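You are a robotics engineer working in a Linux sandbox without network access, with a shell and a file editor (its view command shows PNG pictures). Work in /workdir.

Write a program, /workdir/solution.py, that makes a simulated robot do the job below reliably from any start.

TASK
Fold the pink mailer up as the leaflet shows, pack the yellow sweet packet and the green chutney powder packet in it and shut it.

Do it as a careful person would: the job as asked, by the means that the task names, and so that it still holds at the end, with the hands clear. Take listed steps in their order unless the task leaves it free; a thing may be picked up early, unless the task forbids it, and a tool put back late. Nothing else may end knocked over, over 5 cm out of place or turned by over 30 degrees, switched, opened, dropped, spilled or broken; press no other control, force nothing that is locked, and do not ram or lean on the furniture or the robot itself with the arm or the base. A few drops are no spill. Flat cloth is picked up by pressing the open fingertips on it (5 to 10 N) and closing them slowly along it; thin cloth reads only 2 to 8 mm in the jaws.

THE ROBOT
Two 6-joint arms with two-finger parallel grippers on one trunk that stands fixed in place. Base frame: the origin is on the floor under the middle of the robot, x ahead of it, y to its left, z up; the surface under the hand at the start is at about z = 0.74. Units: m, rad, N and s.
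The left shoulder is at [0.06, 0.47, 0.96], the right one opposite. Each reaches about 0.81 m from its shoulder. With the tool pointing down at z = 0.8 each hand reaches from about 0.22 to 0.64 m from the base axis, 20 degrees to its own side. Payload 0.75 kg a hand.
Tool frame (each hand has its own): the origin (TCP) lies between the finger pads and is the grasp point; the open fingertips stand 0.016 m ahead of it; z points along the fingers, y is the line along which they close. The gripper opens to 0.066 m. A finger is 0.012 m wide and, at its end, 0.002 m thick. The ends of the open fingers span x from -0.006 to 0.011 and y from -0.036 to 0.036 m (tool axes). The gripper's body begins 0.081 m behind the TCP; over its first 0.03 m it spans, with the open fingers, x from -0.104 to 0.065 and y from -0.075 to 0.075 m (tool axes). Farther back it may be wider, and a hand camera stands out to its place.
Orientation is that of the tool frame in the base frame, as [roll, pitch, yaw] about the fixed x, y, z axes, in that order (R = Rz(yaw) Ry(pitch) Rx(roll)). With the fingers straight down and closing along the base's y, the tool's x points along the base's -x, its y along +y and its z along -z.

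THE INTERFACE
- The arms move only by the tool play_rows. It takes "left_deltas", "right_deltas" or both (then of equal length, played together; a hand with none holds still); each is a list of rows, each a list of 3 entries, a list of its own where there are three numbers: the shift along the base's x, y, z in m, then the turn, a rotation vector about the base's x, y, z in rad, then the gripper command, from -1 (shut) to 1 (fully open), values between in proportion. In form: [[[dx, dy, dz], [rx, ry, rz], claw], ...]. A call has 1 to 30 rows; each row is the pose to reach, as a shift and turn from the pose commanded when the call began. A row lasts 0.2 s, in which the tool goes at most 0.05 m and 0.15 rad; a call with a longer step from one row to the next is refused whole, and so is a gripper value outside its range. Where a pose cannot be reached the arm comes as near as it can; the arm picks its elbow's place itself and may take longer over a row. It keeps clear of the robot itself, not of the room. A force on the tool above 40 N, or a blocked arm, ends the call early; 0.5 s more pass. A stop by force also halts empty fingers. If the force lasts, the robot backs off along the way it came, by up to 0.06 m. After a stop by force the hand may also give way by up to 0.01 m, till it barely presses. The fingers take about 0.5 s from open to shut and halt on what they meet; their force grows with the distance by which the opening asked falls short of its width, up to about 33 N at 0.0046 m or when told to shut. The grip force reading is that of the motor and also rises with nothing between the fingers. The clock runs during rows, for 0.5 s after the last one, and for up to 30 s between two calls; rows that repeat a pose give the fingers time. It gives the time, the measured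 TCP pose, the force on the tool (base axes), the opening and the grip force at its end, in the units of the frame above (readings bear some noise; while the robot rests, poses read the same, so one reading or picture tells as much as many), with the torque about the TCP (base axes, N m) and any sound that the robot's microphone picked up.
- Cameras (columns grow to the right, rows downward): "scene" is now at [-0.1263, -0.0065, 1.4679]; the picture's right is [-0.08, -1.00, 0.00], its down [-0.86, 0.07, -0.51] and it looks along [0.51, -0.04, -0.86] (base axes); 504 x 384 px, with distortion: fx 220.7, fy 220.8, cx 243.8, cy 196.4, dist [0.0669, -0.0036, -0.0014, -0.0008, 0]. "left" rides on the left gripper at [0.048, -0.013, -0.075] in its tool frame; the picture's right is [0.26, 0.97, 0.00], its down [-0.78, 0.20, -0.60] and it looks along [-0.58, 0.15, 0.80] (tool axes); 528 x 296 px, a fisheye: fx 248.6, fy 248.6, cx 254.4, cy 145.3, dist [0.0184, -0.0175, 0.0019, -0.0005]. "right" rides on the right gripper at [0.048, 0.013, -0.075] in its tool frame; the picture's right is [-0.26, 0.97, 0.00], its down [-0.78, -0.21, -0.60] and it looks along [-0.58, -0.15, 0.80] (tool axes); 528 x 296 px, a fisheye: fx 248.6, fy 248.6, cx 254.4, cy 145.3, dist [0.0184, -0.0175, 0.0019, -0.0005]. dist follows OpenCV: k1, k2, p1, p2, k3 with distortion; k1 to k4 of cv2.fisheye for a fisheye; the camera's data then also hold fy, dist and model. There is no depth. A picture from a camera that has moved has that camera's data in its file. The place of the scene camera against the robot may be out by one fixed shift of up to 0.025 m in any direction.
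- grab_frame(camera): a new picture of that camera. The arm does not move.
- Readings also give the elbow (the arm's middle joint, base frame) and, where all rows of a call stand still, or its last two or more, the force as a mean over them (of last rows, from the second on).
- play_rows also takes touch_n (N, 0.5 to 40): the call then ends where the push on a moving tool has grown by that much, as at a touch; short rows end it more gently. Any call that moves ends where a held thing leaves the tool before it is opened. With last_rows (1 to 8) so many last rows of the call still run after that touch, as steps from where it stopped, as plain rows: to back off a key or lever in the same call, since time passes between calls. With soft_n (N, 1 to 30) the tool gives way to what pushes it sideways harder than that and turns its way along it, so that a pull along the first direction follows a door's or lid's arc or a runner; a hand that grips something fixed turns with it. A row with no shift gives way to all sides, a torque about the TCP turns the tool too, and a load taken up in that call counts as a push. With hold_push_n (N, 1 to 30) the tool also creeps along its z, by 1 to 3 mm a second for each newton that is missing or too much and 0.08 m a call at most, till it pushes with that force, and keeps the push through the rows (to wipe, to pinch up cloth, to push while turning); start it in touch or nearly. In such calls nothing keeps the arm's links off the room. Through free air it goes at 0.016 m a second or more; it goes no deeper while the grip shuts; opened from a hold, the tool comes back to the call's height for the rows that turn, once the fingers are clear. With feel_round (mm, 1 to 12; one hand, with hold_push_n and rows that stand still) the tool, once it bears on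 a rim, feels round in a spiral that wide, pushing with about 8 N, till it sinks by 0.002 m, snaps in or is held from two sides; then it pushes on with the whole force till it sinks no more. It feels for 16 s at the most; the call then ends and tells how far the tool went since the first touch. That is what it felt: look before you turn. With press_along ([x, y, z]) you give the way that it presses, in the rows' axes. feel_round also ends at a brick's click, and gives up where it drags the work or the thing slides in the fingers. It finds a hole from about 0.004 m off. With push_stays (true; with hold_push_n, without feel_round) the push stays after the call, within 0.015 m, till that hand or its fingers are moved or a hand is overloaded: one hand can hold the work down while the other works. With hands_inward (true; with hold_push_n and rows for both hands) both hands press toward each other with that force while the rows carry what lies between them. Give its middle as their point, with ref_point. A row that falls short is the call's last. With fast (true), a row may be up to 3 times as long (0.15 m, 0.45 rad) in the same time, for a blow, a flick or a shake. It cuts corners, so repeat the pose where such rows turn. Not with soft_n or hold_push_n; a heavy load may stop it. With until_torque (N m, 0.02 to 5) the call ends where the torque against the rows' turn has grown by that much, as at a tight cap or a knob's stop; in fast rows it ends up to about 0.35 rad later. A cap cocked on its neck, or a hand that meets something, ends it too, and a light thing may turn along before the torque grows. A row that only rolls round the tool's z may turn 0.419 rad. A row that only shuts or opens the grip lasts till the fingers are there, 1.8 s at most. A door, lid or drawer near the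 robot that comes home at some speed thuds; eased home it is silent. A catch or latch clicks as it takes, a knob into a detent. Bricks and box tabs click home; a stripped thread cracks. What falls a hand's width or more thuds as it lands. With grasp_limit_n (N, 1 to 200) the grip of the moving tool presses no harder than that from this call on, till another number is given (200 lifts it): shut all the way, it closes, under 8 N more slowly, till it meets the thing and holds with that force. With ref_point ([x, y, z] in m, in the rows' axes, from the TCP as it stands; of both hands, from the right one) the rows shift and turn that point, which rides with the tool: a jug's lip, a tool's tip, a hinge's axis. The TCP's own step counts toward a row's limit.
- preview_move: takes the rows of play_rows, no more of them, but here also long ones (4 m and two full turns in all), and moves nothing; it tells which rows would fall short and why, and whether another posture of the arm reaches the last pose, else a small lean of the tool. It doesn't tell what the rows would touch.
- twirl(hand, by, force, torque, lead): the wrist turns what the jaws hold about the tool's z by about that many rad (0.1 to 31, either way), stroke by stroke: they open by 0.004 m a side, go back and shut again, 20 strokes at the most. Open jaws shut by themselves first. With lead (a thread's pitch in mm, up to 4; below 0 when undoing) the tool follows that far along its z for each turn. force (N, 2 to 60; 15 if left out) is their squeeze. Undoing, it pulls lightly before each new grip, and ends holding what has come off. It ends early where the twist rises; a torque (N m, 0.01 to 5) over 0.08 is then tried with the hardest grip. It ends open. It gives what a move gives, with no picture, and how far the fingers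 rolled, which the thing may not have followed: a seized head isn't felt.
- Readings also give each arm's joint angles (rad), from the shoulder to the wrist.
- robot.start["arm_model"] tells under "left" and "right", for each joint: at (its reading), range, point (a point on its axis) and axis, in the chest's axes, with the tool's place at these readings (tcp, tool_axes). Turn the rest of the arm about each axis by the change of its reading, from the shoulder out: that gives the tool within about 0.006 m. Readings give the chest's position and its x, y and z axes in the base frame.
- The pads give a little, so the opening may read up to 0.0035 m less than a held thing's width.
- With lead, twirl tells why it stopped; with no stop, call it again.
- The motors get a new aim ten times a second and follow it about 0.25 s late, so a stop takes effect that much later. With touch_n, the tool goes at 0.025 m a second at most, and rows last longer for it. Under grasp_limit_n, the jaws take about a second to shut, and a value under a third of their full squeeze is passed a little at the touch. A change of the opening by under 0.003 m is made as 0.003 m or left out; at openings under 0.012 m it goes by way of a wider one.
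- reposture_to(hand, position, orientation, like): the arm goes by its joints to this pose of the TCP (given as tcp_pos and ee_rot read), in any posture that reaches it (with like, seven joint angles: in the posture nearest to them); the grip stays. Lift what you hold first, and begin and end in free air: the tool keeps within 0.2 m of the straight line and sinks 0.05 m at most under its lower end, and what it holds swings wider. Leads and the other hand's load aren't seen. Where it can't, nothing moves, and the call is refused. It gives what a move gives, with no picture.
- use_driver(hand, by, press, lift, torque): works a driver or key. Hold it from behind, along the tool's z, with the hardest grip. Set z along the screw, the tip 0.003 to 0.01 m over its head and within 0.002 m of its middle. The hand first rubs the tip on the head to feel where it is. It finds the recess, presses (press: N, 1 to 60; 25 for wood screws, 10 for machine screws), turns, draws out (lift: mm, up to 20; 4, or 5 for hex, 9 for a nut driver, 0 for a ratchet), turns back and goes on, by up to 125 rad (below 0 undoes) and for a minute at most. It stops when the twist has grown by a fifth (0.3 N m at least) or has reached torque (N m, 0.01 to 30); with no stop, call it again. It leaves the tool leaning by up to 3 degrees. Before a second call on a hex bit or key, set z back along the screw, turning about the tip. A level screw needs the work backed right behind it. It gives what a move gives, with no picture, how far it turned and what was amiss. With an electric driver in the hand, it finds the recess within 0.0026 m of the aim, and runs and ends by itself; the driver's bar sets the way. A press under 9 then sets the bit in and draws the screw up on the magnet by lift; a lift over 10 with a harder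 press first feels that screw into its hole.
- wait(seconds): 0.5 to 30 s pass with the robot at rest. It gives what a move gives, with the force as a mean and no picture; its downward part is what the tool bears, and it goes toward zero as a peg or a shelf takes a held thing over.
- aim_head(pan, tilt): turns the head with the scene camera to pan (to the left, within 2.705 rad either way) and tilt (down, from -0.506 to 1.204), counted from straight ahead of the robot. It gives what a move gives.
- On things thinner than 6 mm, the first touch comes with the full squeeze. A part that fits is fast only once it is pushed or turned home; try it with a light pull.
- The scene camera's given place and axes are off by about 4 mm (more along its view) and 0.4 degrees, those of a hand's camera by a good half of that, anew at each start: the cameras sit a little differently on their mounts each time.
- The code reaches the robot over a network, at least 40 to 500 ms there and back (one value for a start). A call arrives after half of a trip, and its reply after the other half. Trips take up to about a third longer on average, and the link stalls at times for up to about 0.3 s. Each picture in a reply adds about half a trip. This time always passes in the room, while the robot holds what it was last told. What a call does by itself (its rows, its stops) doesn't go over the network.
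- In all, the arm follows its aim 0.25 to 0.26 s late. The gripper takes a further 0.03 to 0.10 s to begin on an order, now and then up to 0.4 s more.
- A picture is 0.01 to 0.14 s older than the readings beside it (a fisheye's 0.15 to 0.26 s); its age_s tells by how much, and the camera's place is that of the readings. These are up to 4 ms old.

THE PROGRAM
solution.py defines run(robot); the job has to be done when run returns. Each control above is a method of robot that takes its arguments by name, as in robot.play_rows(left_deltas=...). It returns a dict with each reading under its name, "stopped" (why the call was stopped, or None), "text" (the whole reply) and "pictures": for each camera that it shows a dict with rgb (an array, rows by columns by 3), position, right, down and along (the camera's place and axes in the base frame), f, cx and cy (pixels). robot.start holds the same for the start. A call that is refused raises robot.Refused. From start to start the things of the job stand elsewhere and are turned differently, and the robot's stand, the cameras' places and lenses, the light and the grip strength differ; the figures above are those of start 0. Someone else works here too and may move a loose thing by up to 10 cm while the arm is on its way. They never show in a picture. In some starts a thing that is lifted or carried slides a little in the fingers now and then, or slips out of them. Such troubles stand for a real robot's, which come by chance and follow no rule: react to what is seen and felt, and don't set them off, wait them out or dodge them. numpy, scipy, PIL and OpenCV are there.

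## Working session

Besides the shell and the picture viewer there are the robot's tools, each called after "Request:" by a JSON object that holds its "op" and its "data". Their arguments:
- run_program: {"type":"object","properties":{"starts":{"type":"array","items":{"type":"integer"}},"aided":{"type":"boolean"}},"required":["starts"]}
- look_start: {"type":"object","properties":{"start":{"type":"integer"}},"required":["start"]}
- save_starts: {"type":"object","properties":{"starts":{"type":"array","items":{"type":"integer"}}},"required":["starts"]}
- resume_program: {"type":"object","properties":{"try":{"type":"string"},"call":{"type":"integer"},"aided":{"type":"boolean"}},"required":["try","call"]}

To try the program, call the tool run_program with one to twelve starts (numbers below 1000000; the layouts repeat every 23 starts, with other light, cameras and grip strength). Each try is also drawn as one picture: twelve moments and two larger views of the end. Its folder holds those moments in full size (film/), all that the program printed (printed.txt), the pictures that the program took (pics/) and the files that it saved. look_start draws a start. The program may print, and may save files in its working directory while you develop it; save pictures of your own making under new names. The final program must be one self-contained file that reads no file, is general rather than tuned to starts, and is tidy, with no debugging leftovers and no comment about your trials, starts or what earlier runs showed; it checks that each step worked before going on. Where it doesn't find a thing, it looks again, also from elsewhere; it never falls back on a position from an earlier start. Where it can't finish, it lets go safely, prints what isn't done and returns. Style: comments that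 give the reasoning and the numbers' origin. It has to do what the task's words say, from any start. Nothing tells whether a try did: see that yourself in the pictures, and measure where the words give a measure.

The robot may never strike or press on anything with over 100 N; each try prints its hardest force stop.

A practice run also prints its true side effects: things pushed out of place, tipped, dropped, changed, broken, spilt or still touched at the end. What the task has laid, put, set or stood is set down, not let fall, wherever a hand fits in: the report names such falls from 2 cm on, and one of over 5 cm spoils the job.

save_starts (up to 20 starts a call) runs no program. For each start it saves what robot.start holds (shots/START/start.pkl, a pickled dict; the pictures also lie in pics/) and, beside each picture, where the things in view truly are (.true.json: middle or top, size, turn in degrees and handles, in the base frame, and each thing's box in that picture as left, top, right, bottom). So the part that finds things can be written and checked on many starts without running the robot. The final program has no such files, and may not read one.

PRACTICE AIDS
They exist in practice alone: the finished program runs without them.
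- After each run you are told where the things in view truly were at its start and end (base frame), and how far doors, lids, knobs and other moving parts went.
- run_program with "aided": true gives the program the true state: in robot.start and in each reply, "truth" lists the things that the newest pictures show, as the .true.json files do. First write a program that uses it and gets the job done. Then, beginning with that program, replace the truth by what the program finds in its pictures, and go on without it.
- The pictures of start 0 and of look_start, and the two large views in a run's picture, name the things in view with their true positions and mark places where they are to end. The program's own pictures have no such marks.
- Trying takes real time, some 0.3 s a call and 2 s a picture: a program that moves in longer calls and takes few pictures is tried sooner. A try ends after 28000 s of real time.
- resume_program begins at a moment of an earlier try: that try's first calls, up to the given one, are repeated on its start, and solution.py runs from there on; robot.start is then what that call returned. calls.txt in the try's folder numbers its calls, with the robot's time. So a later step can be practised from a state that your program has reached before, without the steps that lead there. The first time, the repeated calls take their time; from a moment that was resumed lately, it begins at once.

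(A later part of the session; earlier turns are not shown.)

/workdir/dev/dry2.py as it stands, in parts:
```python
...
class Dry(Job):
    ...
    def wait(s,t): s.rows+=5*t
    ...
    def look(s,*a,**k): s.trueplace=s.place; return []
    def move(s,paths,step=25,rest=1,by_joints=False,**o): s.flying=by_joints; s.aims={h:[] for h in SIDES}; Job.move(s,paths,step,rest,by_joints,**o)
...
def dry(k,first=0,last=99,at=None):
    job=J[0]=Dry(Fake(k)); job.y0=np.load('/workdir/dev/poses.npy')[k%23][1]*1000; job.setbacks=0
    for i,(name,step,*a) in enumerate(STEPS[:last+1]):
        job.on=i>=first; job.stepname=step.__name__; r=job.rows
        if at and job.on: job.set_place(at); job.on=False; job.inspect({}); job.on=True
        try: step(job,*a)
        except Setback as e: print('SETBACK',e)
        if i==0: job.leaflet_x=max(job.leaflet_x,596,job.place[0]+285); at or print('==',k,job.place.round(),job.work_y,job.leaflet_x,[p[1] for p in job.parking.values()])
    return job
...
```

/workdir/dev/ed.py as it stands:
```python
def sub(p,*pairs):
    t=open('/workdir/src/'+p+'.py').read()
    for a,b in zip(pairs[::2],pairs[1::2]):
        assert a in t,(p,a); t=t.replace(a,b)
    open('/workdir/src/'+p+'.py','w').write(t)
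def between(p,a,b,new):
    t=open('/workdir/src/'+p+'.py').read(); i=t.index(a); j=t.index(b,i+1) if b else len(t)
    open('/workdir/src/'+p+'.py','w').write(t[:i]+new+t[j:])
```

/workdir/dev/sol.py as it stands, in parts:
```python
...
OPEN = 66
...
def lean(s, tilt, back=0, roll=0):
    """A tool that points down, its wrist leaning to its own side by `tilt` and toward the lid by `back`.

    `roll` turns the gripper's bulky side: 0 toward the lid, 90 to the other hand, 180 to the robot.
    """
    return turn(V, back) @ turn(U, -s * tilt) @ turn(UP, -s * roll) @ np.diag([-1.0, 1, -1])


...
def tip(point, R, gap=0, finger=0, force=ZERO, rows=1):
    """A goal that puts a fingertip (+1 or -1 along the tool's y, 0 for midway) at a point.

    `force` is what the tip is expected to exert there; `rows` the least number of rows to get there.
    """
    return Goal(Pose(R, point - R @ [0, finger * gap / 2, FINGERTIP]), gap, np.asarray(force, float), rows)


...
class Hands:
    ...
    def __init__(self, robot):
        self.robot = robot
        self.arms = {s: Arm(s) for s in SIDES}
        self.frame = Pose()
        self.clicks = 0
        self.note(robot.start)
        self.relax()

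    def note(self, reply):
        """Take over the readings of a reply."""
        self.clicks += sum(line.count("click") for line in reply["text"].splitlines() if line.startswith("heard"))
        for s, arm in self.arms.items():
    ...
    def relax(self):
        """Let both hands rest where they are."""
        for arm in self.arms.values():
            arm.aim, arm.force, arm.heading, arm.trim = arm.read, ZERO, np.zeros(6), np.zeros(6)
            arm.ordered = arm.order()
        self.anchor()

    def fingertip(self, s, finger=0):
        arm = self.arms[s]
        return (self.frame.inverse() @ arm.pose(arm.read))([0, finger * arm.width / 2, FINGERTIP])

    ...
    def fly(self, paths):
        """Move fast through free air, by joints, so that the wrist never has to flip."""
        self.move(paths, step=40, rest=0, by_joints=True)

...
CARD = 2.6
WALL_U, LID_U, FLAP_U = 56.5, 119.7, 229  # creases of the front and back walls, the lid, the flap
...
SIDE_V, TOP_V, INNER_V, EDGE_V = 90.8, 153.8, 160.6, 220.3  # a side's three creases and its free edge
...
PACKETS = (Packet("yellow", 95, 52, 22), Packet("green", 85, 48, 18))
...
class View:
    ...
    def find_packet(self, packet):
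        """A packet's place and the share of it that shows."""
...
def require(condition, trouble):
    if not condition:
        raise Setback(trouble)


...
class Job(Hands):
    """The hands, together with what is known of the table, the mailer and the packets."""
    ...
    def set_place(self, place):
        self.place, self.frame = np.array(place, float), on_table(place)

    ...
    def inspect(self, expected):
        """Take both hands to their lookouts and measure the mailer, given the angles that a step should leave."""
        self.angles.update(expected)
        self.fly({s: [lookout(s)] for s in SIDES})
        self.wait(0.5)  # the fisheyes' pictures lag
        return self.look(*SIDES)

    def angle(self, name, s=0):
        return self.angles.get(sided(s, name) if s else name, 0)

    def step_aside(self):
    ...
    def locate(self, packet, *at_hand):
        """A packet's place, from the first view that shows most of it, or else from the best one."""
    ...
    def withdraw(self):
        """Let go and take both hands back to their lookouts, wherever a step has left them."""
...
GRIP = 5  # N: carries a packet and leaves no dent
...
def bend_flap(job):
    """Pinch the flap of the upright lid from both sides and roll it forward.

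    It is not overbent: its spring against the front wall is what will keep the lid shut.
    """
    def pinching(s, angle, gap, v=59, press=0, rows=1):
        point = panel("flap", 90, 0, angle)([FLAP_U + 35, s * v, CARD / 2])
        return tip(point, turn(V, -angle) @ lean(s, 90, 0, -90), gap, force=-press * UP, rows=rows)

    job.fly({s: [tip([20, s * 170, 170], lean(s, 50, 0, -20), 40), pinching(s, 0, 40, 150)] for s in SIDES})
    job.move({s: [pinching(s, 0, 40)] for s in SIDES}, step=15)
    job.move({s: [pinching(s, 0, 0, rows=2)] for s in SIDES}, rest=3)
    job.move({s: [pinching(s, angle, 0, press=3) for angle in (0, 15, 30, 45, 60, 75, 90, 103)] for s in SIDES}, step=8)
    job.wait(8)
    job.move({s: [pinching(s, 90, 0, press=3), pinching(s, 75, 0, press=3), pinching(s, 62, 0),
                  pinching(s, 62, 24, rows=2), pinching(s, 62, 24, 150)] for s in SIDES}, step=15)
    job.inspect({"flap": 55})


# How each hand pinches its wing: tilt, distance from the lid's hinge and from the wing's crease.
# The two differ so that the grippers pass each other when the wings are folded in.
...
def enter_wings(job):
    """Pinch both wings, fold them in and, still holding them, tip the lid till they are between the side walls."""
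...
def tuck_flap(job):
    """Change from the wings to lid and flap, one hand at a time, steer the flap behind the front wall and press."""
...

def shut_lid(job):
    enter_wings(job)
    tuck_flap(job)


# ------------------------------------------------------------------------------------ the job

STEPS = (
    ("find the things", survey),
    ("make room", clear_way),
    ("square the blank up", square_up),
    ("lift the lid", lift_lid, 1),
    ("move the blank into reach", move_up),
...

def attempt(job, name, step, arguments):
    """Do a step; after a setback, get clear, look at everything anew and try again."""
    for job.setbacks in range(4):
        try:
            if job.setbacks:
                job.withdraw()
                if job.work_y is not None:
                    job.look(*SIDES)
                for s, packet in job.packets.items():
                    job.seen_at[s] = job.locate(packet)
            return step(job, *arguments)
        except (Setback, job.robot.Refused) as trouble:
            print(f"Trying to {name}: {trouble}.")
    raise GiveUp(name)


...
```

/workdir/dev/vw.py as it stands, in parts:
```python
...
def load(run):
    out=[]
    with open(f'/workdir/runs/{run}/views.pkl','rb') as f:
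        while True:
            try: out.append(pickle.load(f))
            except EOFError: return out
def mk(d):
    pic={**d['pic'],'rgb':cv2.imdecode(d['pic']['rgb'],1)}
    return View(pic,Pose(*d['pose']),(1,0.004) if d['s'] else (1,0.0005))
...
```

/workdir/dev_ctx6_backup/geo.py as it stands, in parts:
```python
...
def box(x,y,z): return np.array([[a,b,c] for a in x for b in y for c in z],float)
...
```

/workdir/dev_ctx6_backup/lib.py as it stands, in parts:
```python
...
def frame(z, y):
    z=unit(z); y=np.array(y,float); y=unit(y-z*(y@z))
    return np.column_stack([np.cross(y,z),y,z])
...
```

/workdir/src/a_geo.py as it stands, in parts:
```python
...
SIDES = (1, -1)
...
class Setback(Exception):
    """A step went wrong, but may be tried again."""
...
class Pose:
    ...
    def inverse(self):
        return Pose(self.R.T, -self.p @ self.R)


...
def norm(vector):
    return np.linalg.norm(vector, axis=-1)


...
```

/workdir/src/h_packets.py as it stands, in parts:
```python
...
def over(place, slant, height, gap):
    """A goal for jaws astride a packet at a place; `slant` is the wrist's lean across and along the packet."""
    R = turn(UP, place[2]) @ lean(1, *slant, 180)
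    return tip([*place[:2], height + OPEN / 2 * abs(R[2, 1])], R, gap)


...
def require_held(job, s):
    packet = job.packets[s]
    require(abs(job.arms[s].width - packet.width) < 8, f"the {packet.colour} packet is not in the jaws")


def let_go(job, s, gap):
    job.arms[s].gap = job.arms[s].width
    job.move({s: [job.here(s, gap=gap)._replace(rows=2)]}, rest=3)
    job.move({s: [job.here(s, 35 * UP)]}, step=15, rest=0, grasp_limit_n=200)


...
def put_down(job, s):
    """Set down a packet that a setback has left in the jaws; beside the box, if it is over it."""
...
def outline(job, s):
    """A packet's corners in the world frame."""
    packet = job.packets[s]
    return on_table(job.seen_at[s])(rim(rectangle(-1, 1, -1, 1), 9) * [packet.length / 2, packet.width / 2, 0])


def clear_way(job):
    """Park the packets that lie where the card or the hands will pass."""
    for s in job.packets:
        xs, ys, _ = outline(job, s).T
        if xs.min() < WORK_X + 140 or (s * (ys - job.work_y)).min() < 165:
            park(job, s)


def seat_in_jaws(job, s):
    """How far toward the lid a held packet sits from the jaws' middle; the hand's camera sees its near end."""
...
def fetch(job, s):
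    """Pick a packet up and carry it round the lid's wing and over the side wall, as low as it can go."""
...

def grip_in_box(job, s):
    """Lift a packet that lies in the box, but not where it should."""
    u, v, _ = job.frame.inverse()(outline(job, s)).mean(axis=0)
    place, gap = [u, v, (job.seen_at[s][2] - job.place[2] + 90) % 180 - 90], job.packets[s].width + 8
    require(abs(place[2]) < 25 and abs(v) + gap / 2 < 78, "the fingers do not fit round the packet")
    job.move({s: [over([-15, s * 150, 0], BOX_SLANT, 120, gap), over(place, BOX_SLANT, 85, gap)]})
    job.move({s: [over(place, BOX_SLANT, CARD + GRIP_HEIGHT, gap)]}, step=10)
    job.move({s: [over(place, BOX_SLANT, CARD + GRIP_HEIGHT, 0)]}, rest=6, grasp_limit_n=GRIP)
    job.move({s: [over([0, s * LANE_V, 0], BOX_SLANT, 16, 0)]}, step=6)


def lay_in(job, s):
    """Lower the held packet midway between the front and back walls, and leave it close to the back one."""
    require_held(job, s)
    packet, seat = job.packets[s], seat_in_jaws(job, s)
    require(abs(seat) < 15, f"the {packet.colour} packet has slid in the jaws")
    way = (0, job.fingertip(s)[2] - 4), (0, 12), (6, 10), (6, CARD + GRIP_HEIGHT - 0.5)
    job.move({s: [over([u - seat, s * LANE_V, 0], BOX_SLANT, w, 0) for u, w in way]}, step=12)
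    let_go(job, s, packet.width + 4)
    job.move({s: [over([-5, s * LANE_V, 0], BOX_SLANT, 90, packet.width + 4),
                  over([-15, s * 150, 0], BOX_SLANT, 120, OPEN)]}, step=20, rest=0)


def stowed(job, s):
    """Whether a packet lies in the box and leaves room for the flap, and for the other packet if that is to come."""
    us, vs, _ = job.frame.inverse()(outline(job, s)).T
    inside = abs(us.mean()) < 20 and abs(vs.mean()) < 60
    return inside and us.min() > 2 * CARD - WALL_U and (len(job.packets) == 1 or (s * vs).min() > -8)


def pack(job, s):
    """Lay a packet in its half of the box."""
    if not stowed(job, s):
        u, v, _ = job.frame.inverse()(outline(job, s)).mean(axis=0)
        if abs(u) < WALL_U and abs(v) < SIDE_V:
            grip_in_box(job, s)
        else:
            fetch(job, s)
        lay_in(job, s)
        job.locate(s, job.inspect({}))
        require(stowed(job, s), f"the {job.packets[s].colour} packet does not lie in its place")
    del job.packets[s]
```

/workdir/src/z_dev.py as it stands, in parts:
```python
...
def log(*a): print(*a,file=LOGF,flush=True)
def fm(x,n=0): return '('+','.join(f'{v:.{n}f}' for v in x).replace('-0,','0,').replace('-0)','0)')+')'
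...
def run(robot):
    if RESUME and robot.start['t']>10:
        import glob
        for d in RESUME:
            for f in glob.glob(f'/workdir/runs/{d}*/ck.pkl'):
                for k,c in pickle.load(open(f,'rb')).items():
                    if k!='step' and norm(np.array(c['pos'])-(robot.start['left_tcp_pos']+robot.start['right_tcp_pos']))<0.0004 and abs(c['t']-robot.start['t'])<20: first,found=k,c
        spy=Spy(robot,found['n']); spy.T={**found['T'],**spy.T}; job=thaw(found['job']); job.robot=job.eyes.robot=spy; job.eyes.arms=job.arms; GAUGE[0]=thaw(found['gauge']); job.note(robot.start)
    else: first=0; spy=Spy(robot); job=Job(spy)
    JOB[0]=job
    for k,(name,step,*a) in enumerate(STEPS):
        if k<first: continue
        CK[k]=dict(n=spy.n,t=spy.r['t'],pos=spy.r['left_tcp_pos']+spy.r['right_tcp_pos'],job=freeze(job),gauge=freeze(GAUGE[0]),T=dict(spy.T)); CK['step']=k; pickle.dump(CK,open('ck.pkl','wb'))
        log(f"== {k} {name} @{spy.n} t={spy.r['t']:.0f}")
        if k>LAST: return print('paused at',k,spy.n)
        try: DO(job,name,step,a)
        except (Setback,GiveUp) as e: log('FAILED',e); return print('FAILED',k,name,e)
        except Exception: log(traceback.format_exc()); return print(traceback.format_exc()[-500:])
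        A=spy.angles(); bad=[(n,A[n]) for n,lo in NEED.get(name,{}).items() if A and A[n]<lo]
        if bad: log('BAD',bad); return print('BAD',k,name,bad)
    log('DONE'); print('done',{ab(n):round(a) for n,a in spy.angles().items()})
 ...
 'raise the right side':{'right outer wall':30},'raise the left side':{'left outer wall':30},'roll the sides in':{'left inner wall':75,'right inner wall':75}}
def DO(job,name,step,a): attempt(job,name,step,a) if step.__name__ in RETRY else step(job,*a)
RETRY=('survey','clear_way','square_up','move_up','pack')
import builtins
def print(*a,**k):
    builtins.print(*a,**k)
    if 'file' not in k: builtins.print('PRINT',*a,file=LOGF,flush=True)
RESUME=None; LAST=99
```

```bash
cd /workdir && ./mk2 z_dev zz && cat > dev/t30.py <<'E'
from vw import *
import glob,os
from multiprocessing import Pool
def f(run):
    out=[]
    for d in load(run):
        if d['step'] is None or d['step']<3: continue
        v=mk(d)
        for P in PACKETS:
            p,sh=v.find_packet(P); t=d['packets'][P.colour][0]
            if p is None: e=None
            else: e=p-t; e[2]=(e[2]+90)%180-90
            out.append((run,d['n'],d['step'],d['at'],d['s'],P.colour,sh,e,t,d['packets'][P.colour][1]))
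    return out
R=sum(Pool(6).map(f,[os.path.basename(p) for p in glob.glob('/workdir/runs/059_*')+glob.glob('/workdir/runs/057_*')]),[])
pickle.dump(R,open('/tmp/R.pkl','wb'))
print('in box:')
for r in R:
    if r[2] in(13,14) and abs(r[9]-13)<2.5 and abs(r[8][0]-400)<30 and r[0]<'059_start14': print(r[0][4:],r[1],r[4],r[5][0],round(r[6],2),None if r[7] is None else r[7].round(0),end=' | ')
print()
for s in(1,-1,0):
  for c in('yellow','green'):
    Q=[r for r in R if r[2]<13 and r[4]==s and r[5]==c]; G=[r for r in Q if r[6]>0.7]
    print(s,c,len(Q),len(G),'max err',max([norm(r[7][:2]) for r in G],default=0),'max shown',max([r[6] for r in G],default=0),'false',[(r[0],r[1],round(r[6],2)) for r in Q if r[7] is not None and norm(r[7][:2])>60][:5])
E
cd dev && python3 t30.py
```

```text
in box:
start10 351 1 y 0 None | start10 352 -1 y 0.6 [ 0. 20.  1.] | start10 353 0 y 0.57 [16.  1.  1.] | start10 356 -1 y 0 None | start10 361 1 y 0 None | start10 362 -1 y 0.63 [ 0. 19.  1.] | start10 363 0 y 0.55 [17.  1.  1.] | start10 364 0 y 0.57 [16.  1.  1.] | start10 367 -1 y 0 None | start10 369 -1 y 0 None | start10 374 0 y 0.55 [17.  1.  1.] | start10 382 1 y 0 None | start10 382 1 g 0.42 [ -1. -21.  -0.] | start10 383 -1 y 0.63 [-1. 20. -0.] | start10 383 -1 g 0 None | start10 384 0 y 0.59 [18. -1. 86.] | start10 384 0 g 0.79 [11.  3. -0.] | start0 362 1 y 0 None | start0 363 -1 y 0.6 [-0. 21.  4.] | start0 364 0 y 0.56 [17.  1. -1.] | start0 367 -1 y 0 None | start0 369 -1 y 0 None | start0 374 0 y 0.56 [17.  0. -1.] | start0 382 1 y 0 None | start0 382 1 g 0.48 [ -1. -18.   5.] | start0 383 -1 y 0.74 [-0. 18.  4.] | start0 383 -1 g 0 None | start0 384 0 y 0.49 [16. -0. -1.] | start0 384 0 g 0.78 [9. 0. 0.] | start5 350 1 y 0 None | start5 351 -1 y 0.61 [-1. 22.  3.] | start5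 352 0 y 0.58 [13.  2.  1.] | start5 355 -1 y 0 None | start5 357 -1 y 0 None | start5 362 0 y 0.58 [13.  2.  1.] | start5 370 1 y 0 None | start5 370 1 g 0.49 [ -0. -20.  -0.] | start5 371 -1 y 0.72 [ 0. 19.  2.] | start5 371 -1 g 0 None | start5 372 0 y 0.59 [14. -0. -0.] | start5 372 0 g 0.7 [ 7.  1. -0.] | start11 355 1 y 0 None | start11 356 -1 y 0.64 [-0. 22.  1.] | start11 357 0 y 0.63 [18.  1. -1.] | start11 360 -1 y 0 None | start11 362 -1 y 0 None | start11 367 0 y 0.65 [17.  1. -1.] | start11 375 1 y 0 None | start11 375 1 g 0.36 [ -0. -23.   0.] | start11 376 -1 y 0.73 [-0. 21.  0.] | start11 376 -1 g 0 None | start11 377 0 y 0.68 [17. -1. -2.] | start11 377 0 g 0.71 [11.  0.  0.] | 
1 yellow 126 46 max err 16.37899163630377 max shown 1.0882591093117409 false []
1 green 126 4 max err 4.003108568456381 max shown 0.942819747197577 false []
-1 yellow 126 0 max err 0 max shown 0 false []
-1 green 126 41 max err 7.05272389223228 max shown 0.9882352941176471 false []
0 yellow 269 155 max err 25.57364895201066 max shown 1.2268240247962445 false []
0 green 269 164 max err 12.982924280502397 max shown 1.0705882352941176 false []
```

```bash
cd /workdir && python3 - <<'E'
import sys; sys.path.insert(0,'dev')
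from ed import *
between('h_packets','def grip_in_box',None,'''def lay_in(job, s):
    """Lower the held packet midway between the front and back walls, and leave it close to the back one."""
    require_held(job, s)
    packet, seat = job.packets[s], seat_in_jaws(job, s)
    require(abs(seat) < 15, f"the {packet.colour} packet has slid in the jaws")
    way = (0, job.fingertip(s)[2] - 4), (0, 12), (6, 10), (6, CARD + GRIP_HEIGHT - 0.5)
    job.move({s: [over([u - seat, s * LANE_V, 0], BOX_SLANT, w, 0) for u, w in way]}, step=12)
    let_go(job, s, packet.width + 4)
    job.move({s: [over([-3, s * LANE_V, 0], BOX_SLANT, 75, packet.width + 4)]}, step=20, rest=0)


def stowed(job, s):
    """Whether a packet leaves room for the flap, and for the other packet if that is still to come.

    The hand looks from right above it: from anywhere else the walls hide much of it.
    """
    packet = job.packets[s]
    job.move({s: [over([-3, s * LANE_V, 0], BOX_SLANT, 110, OPEN)]}, step=20)
    job.wait(0.5)
    place, shown = job.look(s)[0].find_packet(packet)
    require(shown > 0.7, f"the {packet.colour} packet does not lie flat in the box")
    job.seen_at[s] = place
    us, vs, _ = job.frame.inverse()(outline(job, s)).T
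    return in_box(job, s) and us.min() > 2 * CARD - WALL_U and (len(job.packets) == 1 or (s * vs).min() > -8)


def in_box(job, s):
    return (abs(job.frame.inverse()(outline(job, s)).mean(axis=0)[:2]) < [WALL_U, SIDE_V]).all()


def grip_in_box(job, s):
    """Lift a packet that lies in the box, but not where it should."""
    u, v, _ = job.frame.inverse()(outline(job, s)).mean(axis=0)
    place, gap = [u, v, (job.seen_at[s][2] - job.place[2] + 90) % 180 - 90], job.packets[s].width + 8
    require(abs(u) < 20 and abs(v) + gap / 2 < 78 and abs(place[2]) < 25, "the fingers do not fit round the packet")
    job.move({s: [over(place, BOX_SLANT, 85, gap), over(place, BOX_SLANT, CARD + GRIP_HEIGHT, gap)]}, step=10)
    job.move({s: [over(place, BOX_SLANT, CARD + GRIP_HEIGHT, 0)]}, rest=6, grasp_limit_n=GRIP)
    job.move({s: [over([0, s * LANE_V, 0], BOX_SLANT, 16, 0)]}, step=6)


def pack(job, s):
    """Lay a packet in its half of the box."""
    beside = over([-15, s * 150, 0], BOX_SLANT, 120, OPEN)
    if in_box(job, s):  # it has slipped out of the jaws there
        job.move({s: [beside]}, rest=0)
    else:
        fetch(job, s)
        lay_in(job, s)
    if not stowed(job, s):
        grip_in_box(job, s)
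        lay_in(job, s)
        require(stowed(job, s), f"the {job.packets[s].colour} packet does not lie in its place")
    job.move({s: [beside]}, rest=0)
    job.inspect({})
    del job.packets[s]


''')
sub('f_job','''        self.wait(0.5)  # the fisheyes' pictures lag
        return self.look(*SIDES)
''','''        self.wait(0.5)  # the fisheyes' pictures lag
        for view, (s, packet) in product(self.look(*SIDES), self.packets.items()):
            place, shown = view.find_packet(packet)
            if shown > 0.85 and norm((place - self.seen_at[s])[:2]) > 30:  # more than these distant views err
                self.seen_at[s] = place
''',
'''        self.relax()
        if self.place is None:
            return
        self.set_place(self.place)
''','')
between('j_lid','    job.fly({s: [tip([20, s * 170, 170]','# How each hand','''    start = job.angle("flap")
    job.fly({s: [tip([20, s * 170, 170], lean(s, 50, 0, -20), 40), pinching(s, start, 40, 150)] for s in SIDES})
    job.move({s: [pinching(s, start, 40)] for s in SIDES}, step=15)
    job.move({s: [pinching(s, start, 0, rows=2)] for s in SIDES}, rest=3)
    job.move({s: [pinching(s, angle, 0, press=3) for angle in np.linspace(start, 103, 8)] for s in SIDES}, step=8)
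    job.wait(8)
    job.move({s: [pinching(s, 90, 0, press=3), pinching(s, 75, 0, press=3), pinching(s, 62, 0),
                  pinching(s, 62, 24, rows=2), pinching(s, 62, 24, 150)] for s in SIDES}, step=15)
    job.inspect({"flap": 55})
    require(job.angle("flap") > 35, "the flap has not stayed bent")


''')
between('j_lid','def shut_lid',None,'''def shut_lid(job):
    if job.angle("lid") < 30:
        enter_wings(job)
        tuck_flap(job)
    require(job.angle("lid") > 84, "the lid stands ajar")


''')
between('k_run','def attempt',None,'''def get_clear(job):
    """Let go of everything gently and take the hands out of the way."""
    job.relax()
    if job.place is not None:
        job.set_place(job.place)
        for s, arm in job.arms.items():
            if arm.gap < 1 and arm.width > 30 and s in job.packets:
                put_down(job, s)
        job.withdraw()


def attempt(job, name, step, arguments):
    """Do a step; after a setback, get clear, look at everything anew and try again. Tells whether it is done."""
    for tries in range(TRIES + 1):
        try:
            if tries:
                get_clear(job)
            if tries == TRIES:
                break
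            if tries and step is not survey:
                job.inspect({})
                for s, packet in job.packets.items():
                    job.seen_at[s] = job.locate(packet)
            if step is not survey and not job.latched:
                clear_way(job)
            step(job, *arguments)
            return True
        except (Setback, job.robot.Refused) as trouble:
            print(f"Trying to {name}: {trouble}.")
    return False


def run(robot):
    job = Job(robot)
    for k, (name, step, *arguments) in enumerate(STEPS):
        if not attempt(job, name, step, arguments):
            print("Not done: " + ", ".join(left[0] for left in STEPS[k:]) + ".")
            return
    print("The mailer is folded, packed and shut.")
''')
sub('k_run','STEPS = (','TRIES = 5\nSTEPS = (')
sub('z_dev','except (Setback,GiveUp) as e','except Setback as e',"def DO(job,name,step,a): attempt(job,name,step,a) if step.__name__ in RETRY else step(job,*a)\nRETRY=('survey','clear_way','square_up','move_up','pack')",
"def DO(job,name,step,a): require(attempt(job,name,step,a),'gave up')\n_seat=seat_in_jaws\ndef seat_in_jaws(job,s):\n    o=_seat(job,s); log('SEAT',o); return o\n_stowed=stowed\ndef stowed(job,s):\n    o=_stowed(job,s); log('STOWED',o,fm(job.seen_at[s],1)); return o")
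E
cat > src/zz.py <<'E'
LAST=99; RESUME=['059']
E
./mk2 z_dev zz; python3 dev/dry2.py "[(390,0,0)]" 5 12 2>&1 | tail
```

```text
 fold_front_wall:16 R.rail/PLAT:24[a]
 raise_side:15 R.f+/OTHER:14[a] L.f-/OTHER:14[a]
```

Request:
{"op": "resume_program", "data": {"try": "059_start2", "call": 337, "aided": true}}

```text
start 2: the program ran to its end; ended at 1043 s after 119 calls; force stops 0; side effects: none; picture: runs/062_start2/film.png
truly, at the start (base frame, m): pink mailer middle [0.318, 0.007, 0.741], turned -122.0 degrees; yellow sweet packet middle [0.423, 0.277, 0.751], turned 49.0 degrees; pink mailer inside top [0.321, 0.005, 0.743], turned -122.0 degrees; green chutney powder packet middle [0.418, -0.259, 0.749], turned 66.0 degrees; pink mailer left front ear middle [0.304, 0.148, 0.741], turned to -0.0 degrees (shut 90.0, open 0.0); pink mailer left outer wall middle [0.383, 0.111, 0.741], turned to -0.0 degrees (shut 90.0, open 0.0); pink mailer left wall top middle [0.401, 0.141, 0.741], turned to 0.0 degrees (shut 90.0, open 0.0); pink mailer right outer wall middle [0.253, -0.097, 0.741], turned to -0.0 degrees (shut 90.0, open 0.0); pink mailer left inner wall middle [0.419, 0.17, 0.741], turned to 0.0 degrees (shut 90.0, open 0.0); pink mailer right wall top middle [0.235, -0.127, 0.741], turned to 0.0 degrees (shut 90.0, open 0.0); pink mailer right back ear middle [0.332, -0.134, 0.741], turned to 0.0 degrees (shut 90.0, open 0.0); pink mailer front wall middle [0.244, 0.053, 0.741], turned to 0.0 degrees (shut 90.0, open 0.0); pink mailer right inner wall middle [0.217, -0.156, 0.741], turned to 0.0 degrees (shut 90.0, open 0.0); pink mailer right front ear middle [0.185, -0.043, 0.741], turned to -0.0 degrees (shut 90.0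, open 0.0); pink mailer left back ear middle [0.451, 0.057, 0.741], turned to 0.0 degrees (shut 90.0, open 0.0); pink mailer back wall middle [0.393, -0.039, 0.741], turned to -0.0 degrees (shut 90.0, open 0.0)
truly, at the end (base frame, m): pink mailer right wall top middle [0.386, -0.091, 0.804], turned to 91.0 degrees (shut 90.0, open 0.0); pink mailer left wall top middle [0.381, 0.085, 0.804], turned to 91.9 degrees (shut 90.0, open 0.0); pink mailer right outer wall middle [0.386, -0.094, 0.773], turned to 89.6 degrees (shut 90.0, open 0.0); pink mailer left outer wall middle [0.381, 0.088, 0.773], turned to 89.6 degrees (shut 90.0, open 0.0); pink mailer right inner wall middle [0.386, -0.087, 0.773], turned to 88.3 degrees (shut 90.0, open 0.0); pink mailer left inner wall middle [0.381, 0.081, 0.773], turned to 87.4 degrees (shut 90.0, open 0.0); pink mailer lid middle [0.384, -0.003, 0.802], turned to 91.2 degrees (shut 90.0, open 0.0); pink mailer front wall middle [0.327, -0.004, 0.773], turned to 89.2 degrees (shut 90.0, open 0.0); leaflet middle [0.702, 0.035, 0.873], turned -90.0 degrees
truly, parts that move: pink mailer left front ear turns from 90 (shut) to 0 (open) degrees: -0 at the start, -50 to 152.9 on the way, 89.5 at the end; pink mailer left outer wall turns from 90 (shut) to 0 (open) degrees: -0 at the start, -0 to 90.5 on the way, 89.6 at the end; pink mailer left wall top turns from 90 (shut) to 0 (open) degrees: 0 at the start, 0 to 97.9 on the way, 91.9 at the end; pink mailer right outer wall turns from 90 (shut) to 0 (open) degrees: -0 at the start, -0.1 to 90.6 on the way, 89.6 at the end; pink mailer left inner wall turns from 90 (shut) to 0 (open) degrees: 0 at the start, 0 to 108.7 on the way, 87.4 at the end; pink mailer right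 wall top turns from 90 (shut) to 0 (open) degrees: 0 at the start, 0 to 99.2 on the way, 91 at the end; pink mailer right back ear turns from 90 (shut) to 0 (open) degrees: 0 at the start, -53.4 to 144 on the way, 89.5 at the end; pink mailer front wall turns from 90 (shut) to 0 (open) degrees: 0 at the start, 0 to 152.2 on the way, 89.2 at the end
Trying to pack the left packet: the yellow packet is not in the jaws.
done {'lfe': 90, 'low': 90, 'lwt': 92, 'row': 90, 'liw': 87, 'rwt': 91, 'rbe': 90, 'fw': 89, 'riw': 88, 'rfe': 90, 'lbe': 90, 'bw': 91, 'rw': 89, 'l': 91, 'f': 88, 'lw': 89}
```

```bash
cd /workdir && sed -n '3,200p' runs/062_start2/log.txt | sed 's/ bw[0-9].* mis/ mis/' | cut -c1-150 | awk '/^== 15/{exit}1' | grep -v "pick:\|inspect"; tail -4 runs/062_start2/log.txt | cut -c1-260
```

```text
345 fetch:11 L(588,305,37) e(-2,-2,-3) F3 g52 Y=(587,306,180,46,0)
  >> stopped in row 8 (left hand): the held thing left the tool; the commanded pose is now the measured one
349 fetch:15 L(-28,172,84) e(-3,2,-1) F2 g0 Y=(514,237,-178,11,0)
PRINT Trying to pack the left packet: the yellow packet is not in the jaws.
352 withdraw:7 L(-48,173,150) e(-2,1,-1) F2 g8 
353 withdraw:9 L(-11,217,148) e(-1,2,-2) F1 g66 
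358 LOOK (399.0,0.1,1.1) err(1.4,-0.6,0.1) mis 3/14025 6/15496 186/4511 1.7s 
368 fetch:11 L(515,237,39) e(-1,1,-1) F4 g52 Y=(513,238,-178,47,0)
369 fetch:15 L(-26,173,82) e(-1,3,-3) F4 g52 Y=(368,175,-179,89,0)
370 LOOK (398.6,-0.1,0.9) err(1.0,-0.7,-0.1) mis 179/4486 0.2s 
371 fetch:18 L(-3,30,82) e(-3,1,-3) F6 g52 Y=(394,32,-179,90,0)
SEAT 1.5
373 lay_in:6 L(1,28,6) e(-4,-1,-1) F8 g52 M=(398,0,1) Y=(398,30,-179,14,0)
374 let_go:2 L(1,29,5) e(-3,0,-2) F5 g55 M=(398,1,1)
375 let_go:3 L(3,30,39) e(-1,1,-3) F3 g55 
376 lay_in:8 L(-4,28,75) e(-1,-1,-0) F4 g55 
377 stowed:6 L(-5,31,111) e(-2,2,1) F3 g65 
380 LOOK (398.4,-0.0,0.8) err(0.8,-0.7,-0.2) mis 474/35647 282/2426 0.8s 
STOWED True (397.0,30.0,0.0)
381 pack:12 L(-14,148,123) e(1,-2,3) F4 g65 
386 LOOK (399.4,0.7,0.7) err(1.8,0.1,-0.3) mis 294/13833 103/14056 264/4154 2.0s 
== 14 pack the right packet @386 t=872
394 fetch:11 R(591,-259,39) e(0,2,-1) F2 g47 G=(593,-260,180,45,0)
395 fetch:15 R(-26,-170,85) e(-1,0,0) F3 g47 G=(376,-172,-179,91,1)
396 LOOK (398.6,0.1,0.9) err(1.0,-0.5,-0.1) mis 226/4146 0.2s G=(377,-172,-179,91,0)
397 fetch:18 R(-1,-30,85) e(-1,-1,-0) F4 g47 G=(400,-31,-179,92,0)
SEAT 4.5
399 lay_in:6 R(-3,-29,6) e(-4,0,-1) F4 g47 G=(397,-30,-179,13,0)
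400 let_go:2 R(-1,-28,7) e(-2,1,0) F2 g51 M=(398,0,2) Y=(399,35,179,14,0) G=(398,-30,-179,12,0)
401 let_go:3 R(0,-26,45) e(-2,3,3) F4 g51 
402 lay_in:8 R(-2,-29,76) e(1,0,1) F3 g51 
403 stowed:6 R(-2,-30,109) e(1,-1,-1) F2 g66 
406 LOOK (398.2,0.1,1.2) err(0.6,0.4,-0.3) mis 261/30197 84/2129 0.2s 
STOWED True (397.0,-29.0,-0.0)
407 pack:12 R(-13,-150,121) e(2,0,1) F4 g66 
412 LOOK (399.1,-0.1,1.3) err(1.5,0.3,-0.3) mis 152/12644 65/14088 268/3900 1.6s 
452 inspect:3 L(-9,214,151) e(1,-1,1) F3 g66 R(-9,-215,149) e(1,0,-1) F4 g66 
456 LOOK (390.1,0.0,1.2) err(0.5,0.4,-0.3) bw90 l87/91 f81/88 lw90 rw88 lbe78/90 rbe78/90 fw91 rfe80/90 lfe79/90 row89 rwt74/91 riw90 low89 lwt77/92 liw90 mis 9/9483 1/10013 0/1983 0.3s 
DONE
PRINT done {'lfe': 90, 'low': 90, 'lwt': 92, 'row': 90, 'liw': 87, 'rwt': 91, 'rbe': 90, 'fw': 89, 'riw': 88, 'rfe': 90, 'lbe': 90, 'bw': 91, 'rw': 89, 'l': 91, 'f': 88, 'lw': 89}
```

```bash
cd /workdir && python3 - <<'E'
import sys; sys.path.insert(0,'dev')
from ed import *
sub('h_packets','way = (0, job.fingertip(s)[2] - 4), (0, 12), (6, 10), (6, CARD + GRIP_HEIGHT - 0.5)','way = (4, job.fingertip(s)[2] - 4), (4, 12), (11, 10), (11, CARD + GRIP_HEIGHT - 0.5)  # the arm trails by 4')
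E
cat > src/zz.py <<'E'
LAST=14; RESUME=['059']
_lay=lay_in; N={1:0,-1:1}
def lay_in(job,s):
    N[s]+=1
    if N[s]==1: raise Setback('forced')
    if N[s]==2:
        job.move({s:[over([-6,s*31,0],BOX_SLANT,80,0),over([-7,s*31,4],BOX_SLANT,25,0)]},step=12); let_go(job,s,58)
        if s==1: raise Setback('forced drop')
        return
    _lay(job,s)
E
./mk2 z_dev zz
```

```text
(no output)
```

Request:
{"op": "resume_program", "data": {"try": "059_start2", "call": 337, "aided": true}}

```text
start 2: the program ran to its end; ended at 1068 s after 146 calls; force stops 0; side effects: mysore pak was dropped, not set down; yellow sweet packet was let fall 9 cm into its place; picture: runs/063_start2/film.png
truly, at the start (base frame, m): pink mailer middle [0.318, 0.007, 0.741], turned -122.0 degrees; yellow sweet packet middle [0.423, 0.277, 0.751], turned 49.0 degrees; pink mailer inside top [0.321, 0.005, 0.743], turned -122.0 degrees; green chutney powder packet middle [0.418, -0.259, 0.749], turned 66.0 degrees; pink mailer left front ear middle [0.304, 0.148, 0.741], turned to -0.0 degrees (shut 90.0, open 0.0); pink mailer left outer wall middle [0.383, 0.111, 0.741], turned to -0.0 degrees (shut 90.0, open 0.0); pink mailer left wall top middle [0.401, 0.141, 0.741], turned to 0.0 degrees (shut 90.0, open 0.0); pink mailer right outer wall middle [0.253, -0.097, 0.741], turned to -0.0 degrees (shut 90.0, open 0.0); pink mailer left inner wall middle [0.419, 0.17, 0.741], turned to 0.0 degrees (shut 90.0, open 0.0); pink mailer right wall top middle [0.235, -0.127, 0.741], turned to 0.0 degrees (shut 90.0, open 0.0); pink mailer right back ear middle [0.332, -0.134, 0.741], turned to 0.0 degrees (shut 90.0, open 0.0); pink mailer front wall middle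 [0.244, 0.053, 0.741], turned to 0.0 degrees (shut 90.0, open 0.0); pink mailer right inner wall middle [0.217, -0.156, 0.741], turned to 0.0 degrees (shut 90.0, open 0.0); pink mailer right front ear middle [0.185, -0.043, 0.741], turned to -0.0 degrees (shut 90.0, open 0.0); pink mailer left back ear middle [0.451, 0.057, 0.741], turned to 0.0 degrees (shut 90.0, open 0.0); pink mailer back wall middle [0.393, -0.039, 0.741], turned to -0.0 degrees (shut 90.0, open 0.0)
truly, at the end (base frame, m): pink mailer middle [0.412, -0.156, 0.741], turned -101.0 degrees; yellow sweet packet middle [0.418, -0.148, 0.754], turned 171.0 degrees; pink mailer inside top [0.416, -0.157, 0.743], turned -101.0 degrees; green chutney powder packet middle [0.586, -0.264, 0.749], turned -180.0 degrees; pink mailer left lid wing middle [0.483, -0.066, 0.86], turned to 10.9 degrees (shut 90.0, open 0.0); pink mailer right lid wing middle [0.447, -0.268, 0.86], turned to -0.2 degrees (shut 90.0, open 0.0); pink mailer right wall top middle [0.395, -0.242, 0.804], turned to 91.0 degrees (shut 90.0, open 0.0); pink mailer left wall top middle [0.43, -0.07, 0.804], turned to 91.8 degrees (shut 90.0, open 0.0); pink mailer right outer wall middle [0.394, -0.246, 0.773], turned to 89.6 degrees (shut 90.0, open 0.0); pink mailer left outer wall middle [0.43, -0.067, 0.773], turned to 89.6 degrees (shut 90.0, open 0.0); pink mailer right front ear middle [0.364, -0.236, 0.771], turned to 89.5 degrees (shut 90.0, open 0.0); pink mailer right inner wall middle [0.395, -0.239, 0.773], turned to 88.3 degrees (shut 90.0, open 0.0); pink mailer left inner wall middle [0.429, -0.074, 0.773], turned to 87.6 degrees (shut 90.0, open 0.0); pink mailer right back ear middle [0.425, -0.248, 0.772], turned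 to 89.5 degrees (shut 90.0, open 0.0); pink mailer tuck flap middle [0.467, -0.167, 0.942], turned to 0.0 degrees (shut 90.0, open 0.0); pink mailer lid middle [0.467, -0.168, 0.859], turned to 0.1 degrees (shut 90.0, open 0.0)
truly, parts that move: pink mailer left front ear turns from 90 (shut) to 0 (open) degrees: -0 at the start, -0 to 89.5 on the way, 89.5 at the end; pink mailer left outer wall turns from 90 (shut) to 0 (open) degrees: -0 at the start, -0 to 89.6 on the way, 89.6 at the end; pink mailer left wall top turns from 90 (shut) to 0 (open) degrees: 0 at the start, 0 to 92 on the way, 91.8 at the end; pink mailer right outer wall turns from 90 (shut) to 0 (open) degrees: -0 at the start, -0 to 89.6 on the way, 89.6 at the end; pink mailer left inner wall turns from 90 (shut) to 0 (open) degrees: 0 at the start, 0 to 87.6 on the way, 87.6 at the end; pink mailer right wall top turns from 90 (shut) to 0 (open) degrees: 0 at the start, 0 to 91.1 on the way, 91 at the end; pink mailer right back ear turns from 90 (shut) to 0 (open) degrees: 0 at the start, 0 to 89.5 on the way, 89.5 at the end; pink mailer front wall turns from 90 (shut) to 0 (open) degrees: 0 at the start, 0 to 91.2 on the way, 90.9 at the end
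Trying to pack the left packet: forced.
Trying to pack the left packet: forced drop.
Trying to pack the left packet: the mailer has been moved.
Trying to pack the left packet: the yellow packet does not lie flat in the box.
Trying to pack the left packet: the yellow packet is not in the jaws.
FAILED 13 pack the left packet gave up
```

```bash
cd /workdir && sed -n '3,200p' runs/063_start2/log.txt | sed 's/ bw[0-9].* mis/ mis/' | cut -c1-150 | grep -v "pick:\|inspect" | head -75
```

```text
345 fetch:11 L(588,306,38) e(-2,-1,-2) F3 g52 Y=(588,307,180,46,0)
346 fetch:15 L(-23,170,84) e(2,0,-1) F4 g52 Y=(374,172,-179,91,0)
347 LOOK (398.5,-0.3,0.9) err(0.9,-1.0,-0.1) mis 179/4473 0.2s Y=(374,172,-179,92,0)
348 fetch:18 L(-1,32,85) e(-1,3,0) F5 g52 Y=(398,33,-179,93,0)
PRINT Trying to pack the left packet: forced.
351 put_down:4 L(-1,222,88) e(0,1,-2) F4 g52 M=(399,1,1) Y=(395,224,-179,96,0)
352 put_down:5 L(-2,222,6) e(0,1,-2) F1 g52 Y=(394,223,-179,14,0)
353 let_go:2 L(-2,221,6) e(0,1,-2) F1 g65 Y=(394,223,-179,11,0)
354 let_go:3 L(-2,222,42) e(-1,1,-1) F2 g65 
355 withdraw:7 L(-20,221,130) e(0,1,-0) F3 g65 
356 withdraw:9 L(-10,215,150) e(0,0,-0) F1 g65 
361 LOOK (399.8,0.8,0.5) err(1.2,0.2,-0.5) mis 6/14519 56/15654 186/4497 1.6s 
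371 fetch:11 L(393,225,37) e(-2,3,-3) F3 g52 Y=(392,226,-179,43,1)
372 fetch:15 L(-24,169,86) e(1,-1,1) F3 g52 bw=90 l=1 lw=14 M=(379,-11,12) Y=(374,171,2,91,0)
373 LOOK (378.8,-10.5,12.3) err(0.3,0.8,0.3) mis 284/4435 0.2s Y=(375,171,2,92,0)
374 fetch:18 L(-3,31,85) e(-3,2,0) F6 g52 M=(379,-124,7) Y=(370,21,14,91,0)
375 lay_in:4 L(-9,33,24) e(-2,2,-1) F5 g52 M=(379,-125,7) Y=(364,22,18,30,0)
376 let_go:2 L(-8,33,25) e(-1,2,0) F6 g58 M=(380,-127,7) Y=(364,22,17,11,0)
377 let_go:3 L(-7,30,59) e(0,-1,-1) F2 g58 
PRINT Trying to pack the left packet: forced drop.
380 withdraw:7 L(-26,28,131) e(-1,0,1) F2 g66 
381 withdraw:9 L(-9,215,150) e(1,0,-0) F3 g66 
383 wait 0.5 tilt=5
386 LOOK (449.5,-123.9,64.5) err(69.2,3.4,57.2) mis 6042/5054 5224/32165 1163/3370 7.4s 
389 step_aside:3 L(410,362,247) e(1,2,-3) F2 g66 R(-312,15,248) e(2,-2,-2) F2 g66 M=(381,-128,8)
400 fetch:11 L(363,21,37) e(-1,0,-3) F3 g52 Y=(363,22,18,47,0)
  >> left hand out of reach, approached as far as the arm can: row 12 (row 12: the arm would meet the robot's body; short by 0.008 m and 0.0 rad)
  >> left hand out of reach, approached as far as the arm can: row 4 (row 4: joint 2 at its end (1 is at the shoulder); short by 0.008 m and 0.0 rad)
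406 fetch:15 L(-12,191,74) e(-4,5,-9) F0 g52 Y=(271,-52,65,83,0)
PRINT Trying to pack the left packet: the mailer has been moved.
410 put_down:5 L(-170,71,33) e(2,-11,29) F13 g52 Y=(273,-62,65,43,3)
411 let_go:2 L(-171,70,29) e(1,-11,25) F2 g66 M=(386,-133,8) Y=(273,-63,65,11,0)
412 let_go:3 L(-173,81,41) e(-1,-1,2) F2 g66 
413 withdraw:7 L(-185,84,124) e(0,0,1) F2 g66 
414 withdraw:9 L(-7,218,151) e(3,3,1) F5 g66 lw=11 M=(387,-130,5)
415 withdraw:7 R(-159,-266,321) e(1,0,1) F4 g66 
416 withdraw:9 R(-11,-215,151) e(-1,0,1) F3 g66 
421 LOOK (445.7,-124.5,4.2) err(58.4,5.9,-0.7) mis 4864/7744 4045/11092 367/4076 6.3s 
424 step_aside:3 L(-107,532,253) e(0,-1,3) F2 g66 R(-166,-263,252) e(0,1,2) F2 g66 
435 fetch:11 L(276,-65,41) e(2,0,1) F5 g52 Y=(276,-61,65,46,0)
437 fetch:15 L(-28,172,83) e(-3,2,-2) F5 g52 Y=(401,46,-174,88,1)
438 LOOK (454.3,-129.6,1.4) err(54.0,0.7,-0.7) mis 200/4028 0.2s Y=(402,46,-174,88,1)
439 fetch:18 L(-28,78,95) e(1,-3,16) F2 g52 M=(413,-154,-9) Y=(420,-50,-177,100,2)
SEAT 1.5
441 lay_in:6 L(-12,59,100) e(8,-23,93) F1 g52 M=(417,-153,-12) Y=(436,-69,-177,105,8)
442 let_go:2 L(-12,59,101) e(9,-23,93) F1 g55 Y=(423,-145,171,14,180)
443 let_go:3 L(-18,71,84) e(3,-11,42) F6 g55 
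444 lay_in:8 L(-30,72,97) e(1,-7,28) F3 g55 
445 stowed:6 L(-35,82,101) e(-2,0,-0) F2 g66 
448 LOOK (462.5,-161.1,-11.9) err(45.3,-7.7,-0.2) mis 860/34356 225/3145 0.2s 
PRINT Trying to pack the left packet: the yellow packet does not lie flat in the box.
451 withdraw:7 L(-89,102,167) e(0,1,-0) F2 g66 
452 withdraw:9 L(-8,217,151) e(2,2,1) F8 g66 
453 withdraw:7 R(-110,-268,325) e(1,0,3) F3 g66 
454 withdraw:9 R(-8,-215,151) e(2,0,1) F1 g66 
459 LOOK (433.8,-160.1,-11.8) err(16.6,-6.7,-0.1) mis 1196/9030 1315/10633 377/3967 5.5s 
461 step_aside:3 L(-246,521,253) e(-1,0,3) F2 g66 R(-81,-262,251) e(1,0,1) F3 g66 
466 step_aside:3 L(-248,522,253) e(-2,1,3) F3 g66 R(-81,-263,251) e(1,0,1) F3 g66 
470 pack:4 L(-18,150,118) e(-3,0,-2) F7 g66 
471 stowed:6 L(-49,81,94) e(-1,-1,-6) F0 g66 
474 LOOK (418.1,-154.4,-11.9) err(0.9,-1.0,-0.2) mis 432/28703 78/3152 0.2s 
STOWED False (424.0,-149.2,-9.5)
475 grip_in_box:5 L(-29,46,101) e(13,-20,93) F2 g60 
476 grip_in_box:6 L(-29,46,103) e(13,-20,95) F3 g0 
477 grip_in_box:7 L(-20,54,102) e(14,-16,86) F1 g0 
PRINT Trying to pack the left packet: the yellow packet is not in the jaws.
480 withdraw:7 L(-43,61,169) e(1,0,1) F9 g8 
481 withdraw:9 L(-7,216,152) e(3,1,2) F5 g66 
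482 withdraw:7 R(-65,-265,319) e(-1,0,-2) F2 g66 
483 withdraw:9 R(-11,-214,151) e(-1,1,1) F2 g66 
FAILED gave up
PRINT FAILED 13 pack the left packet gave up
```

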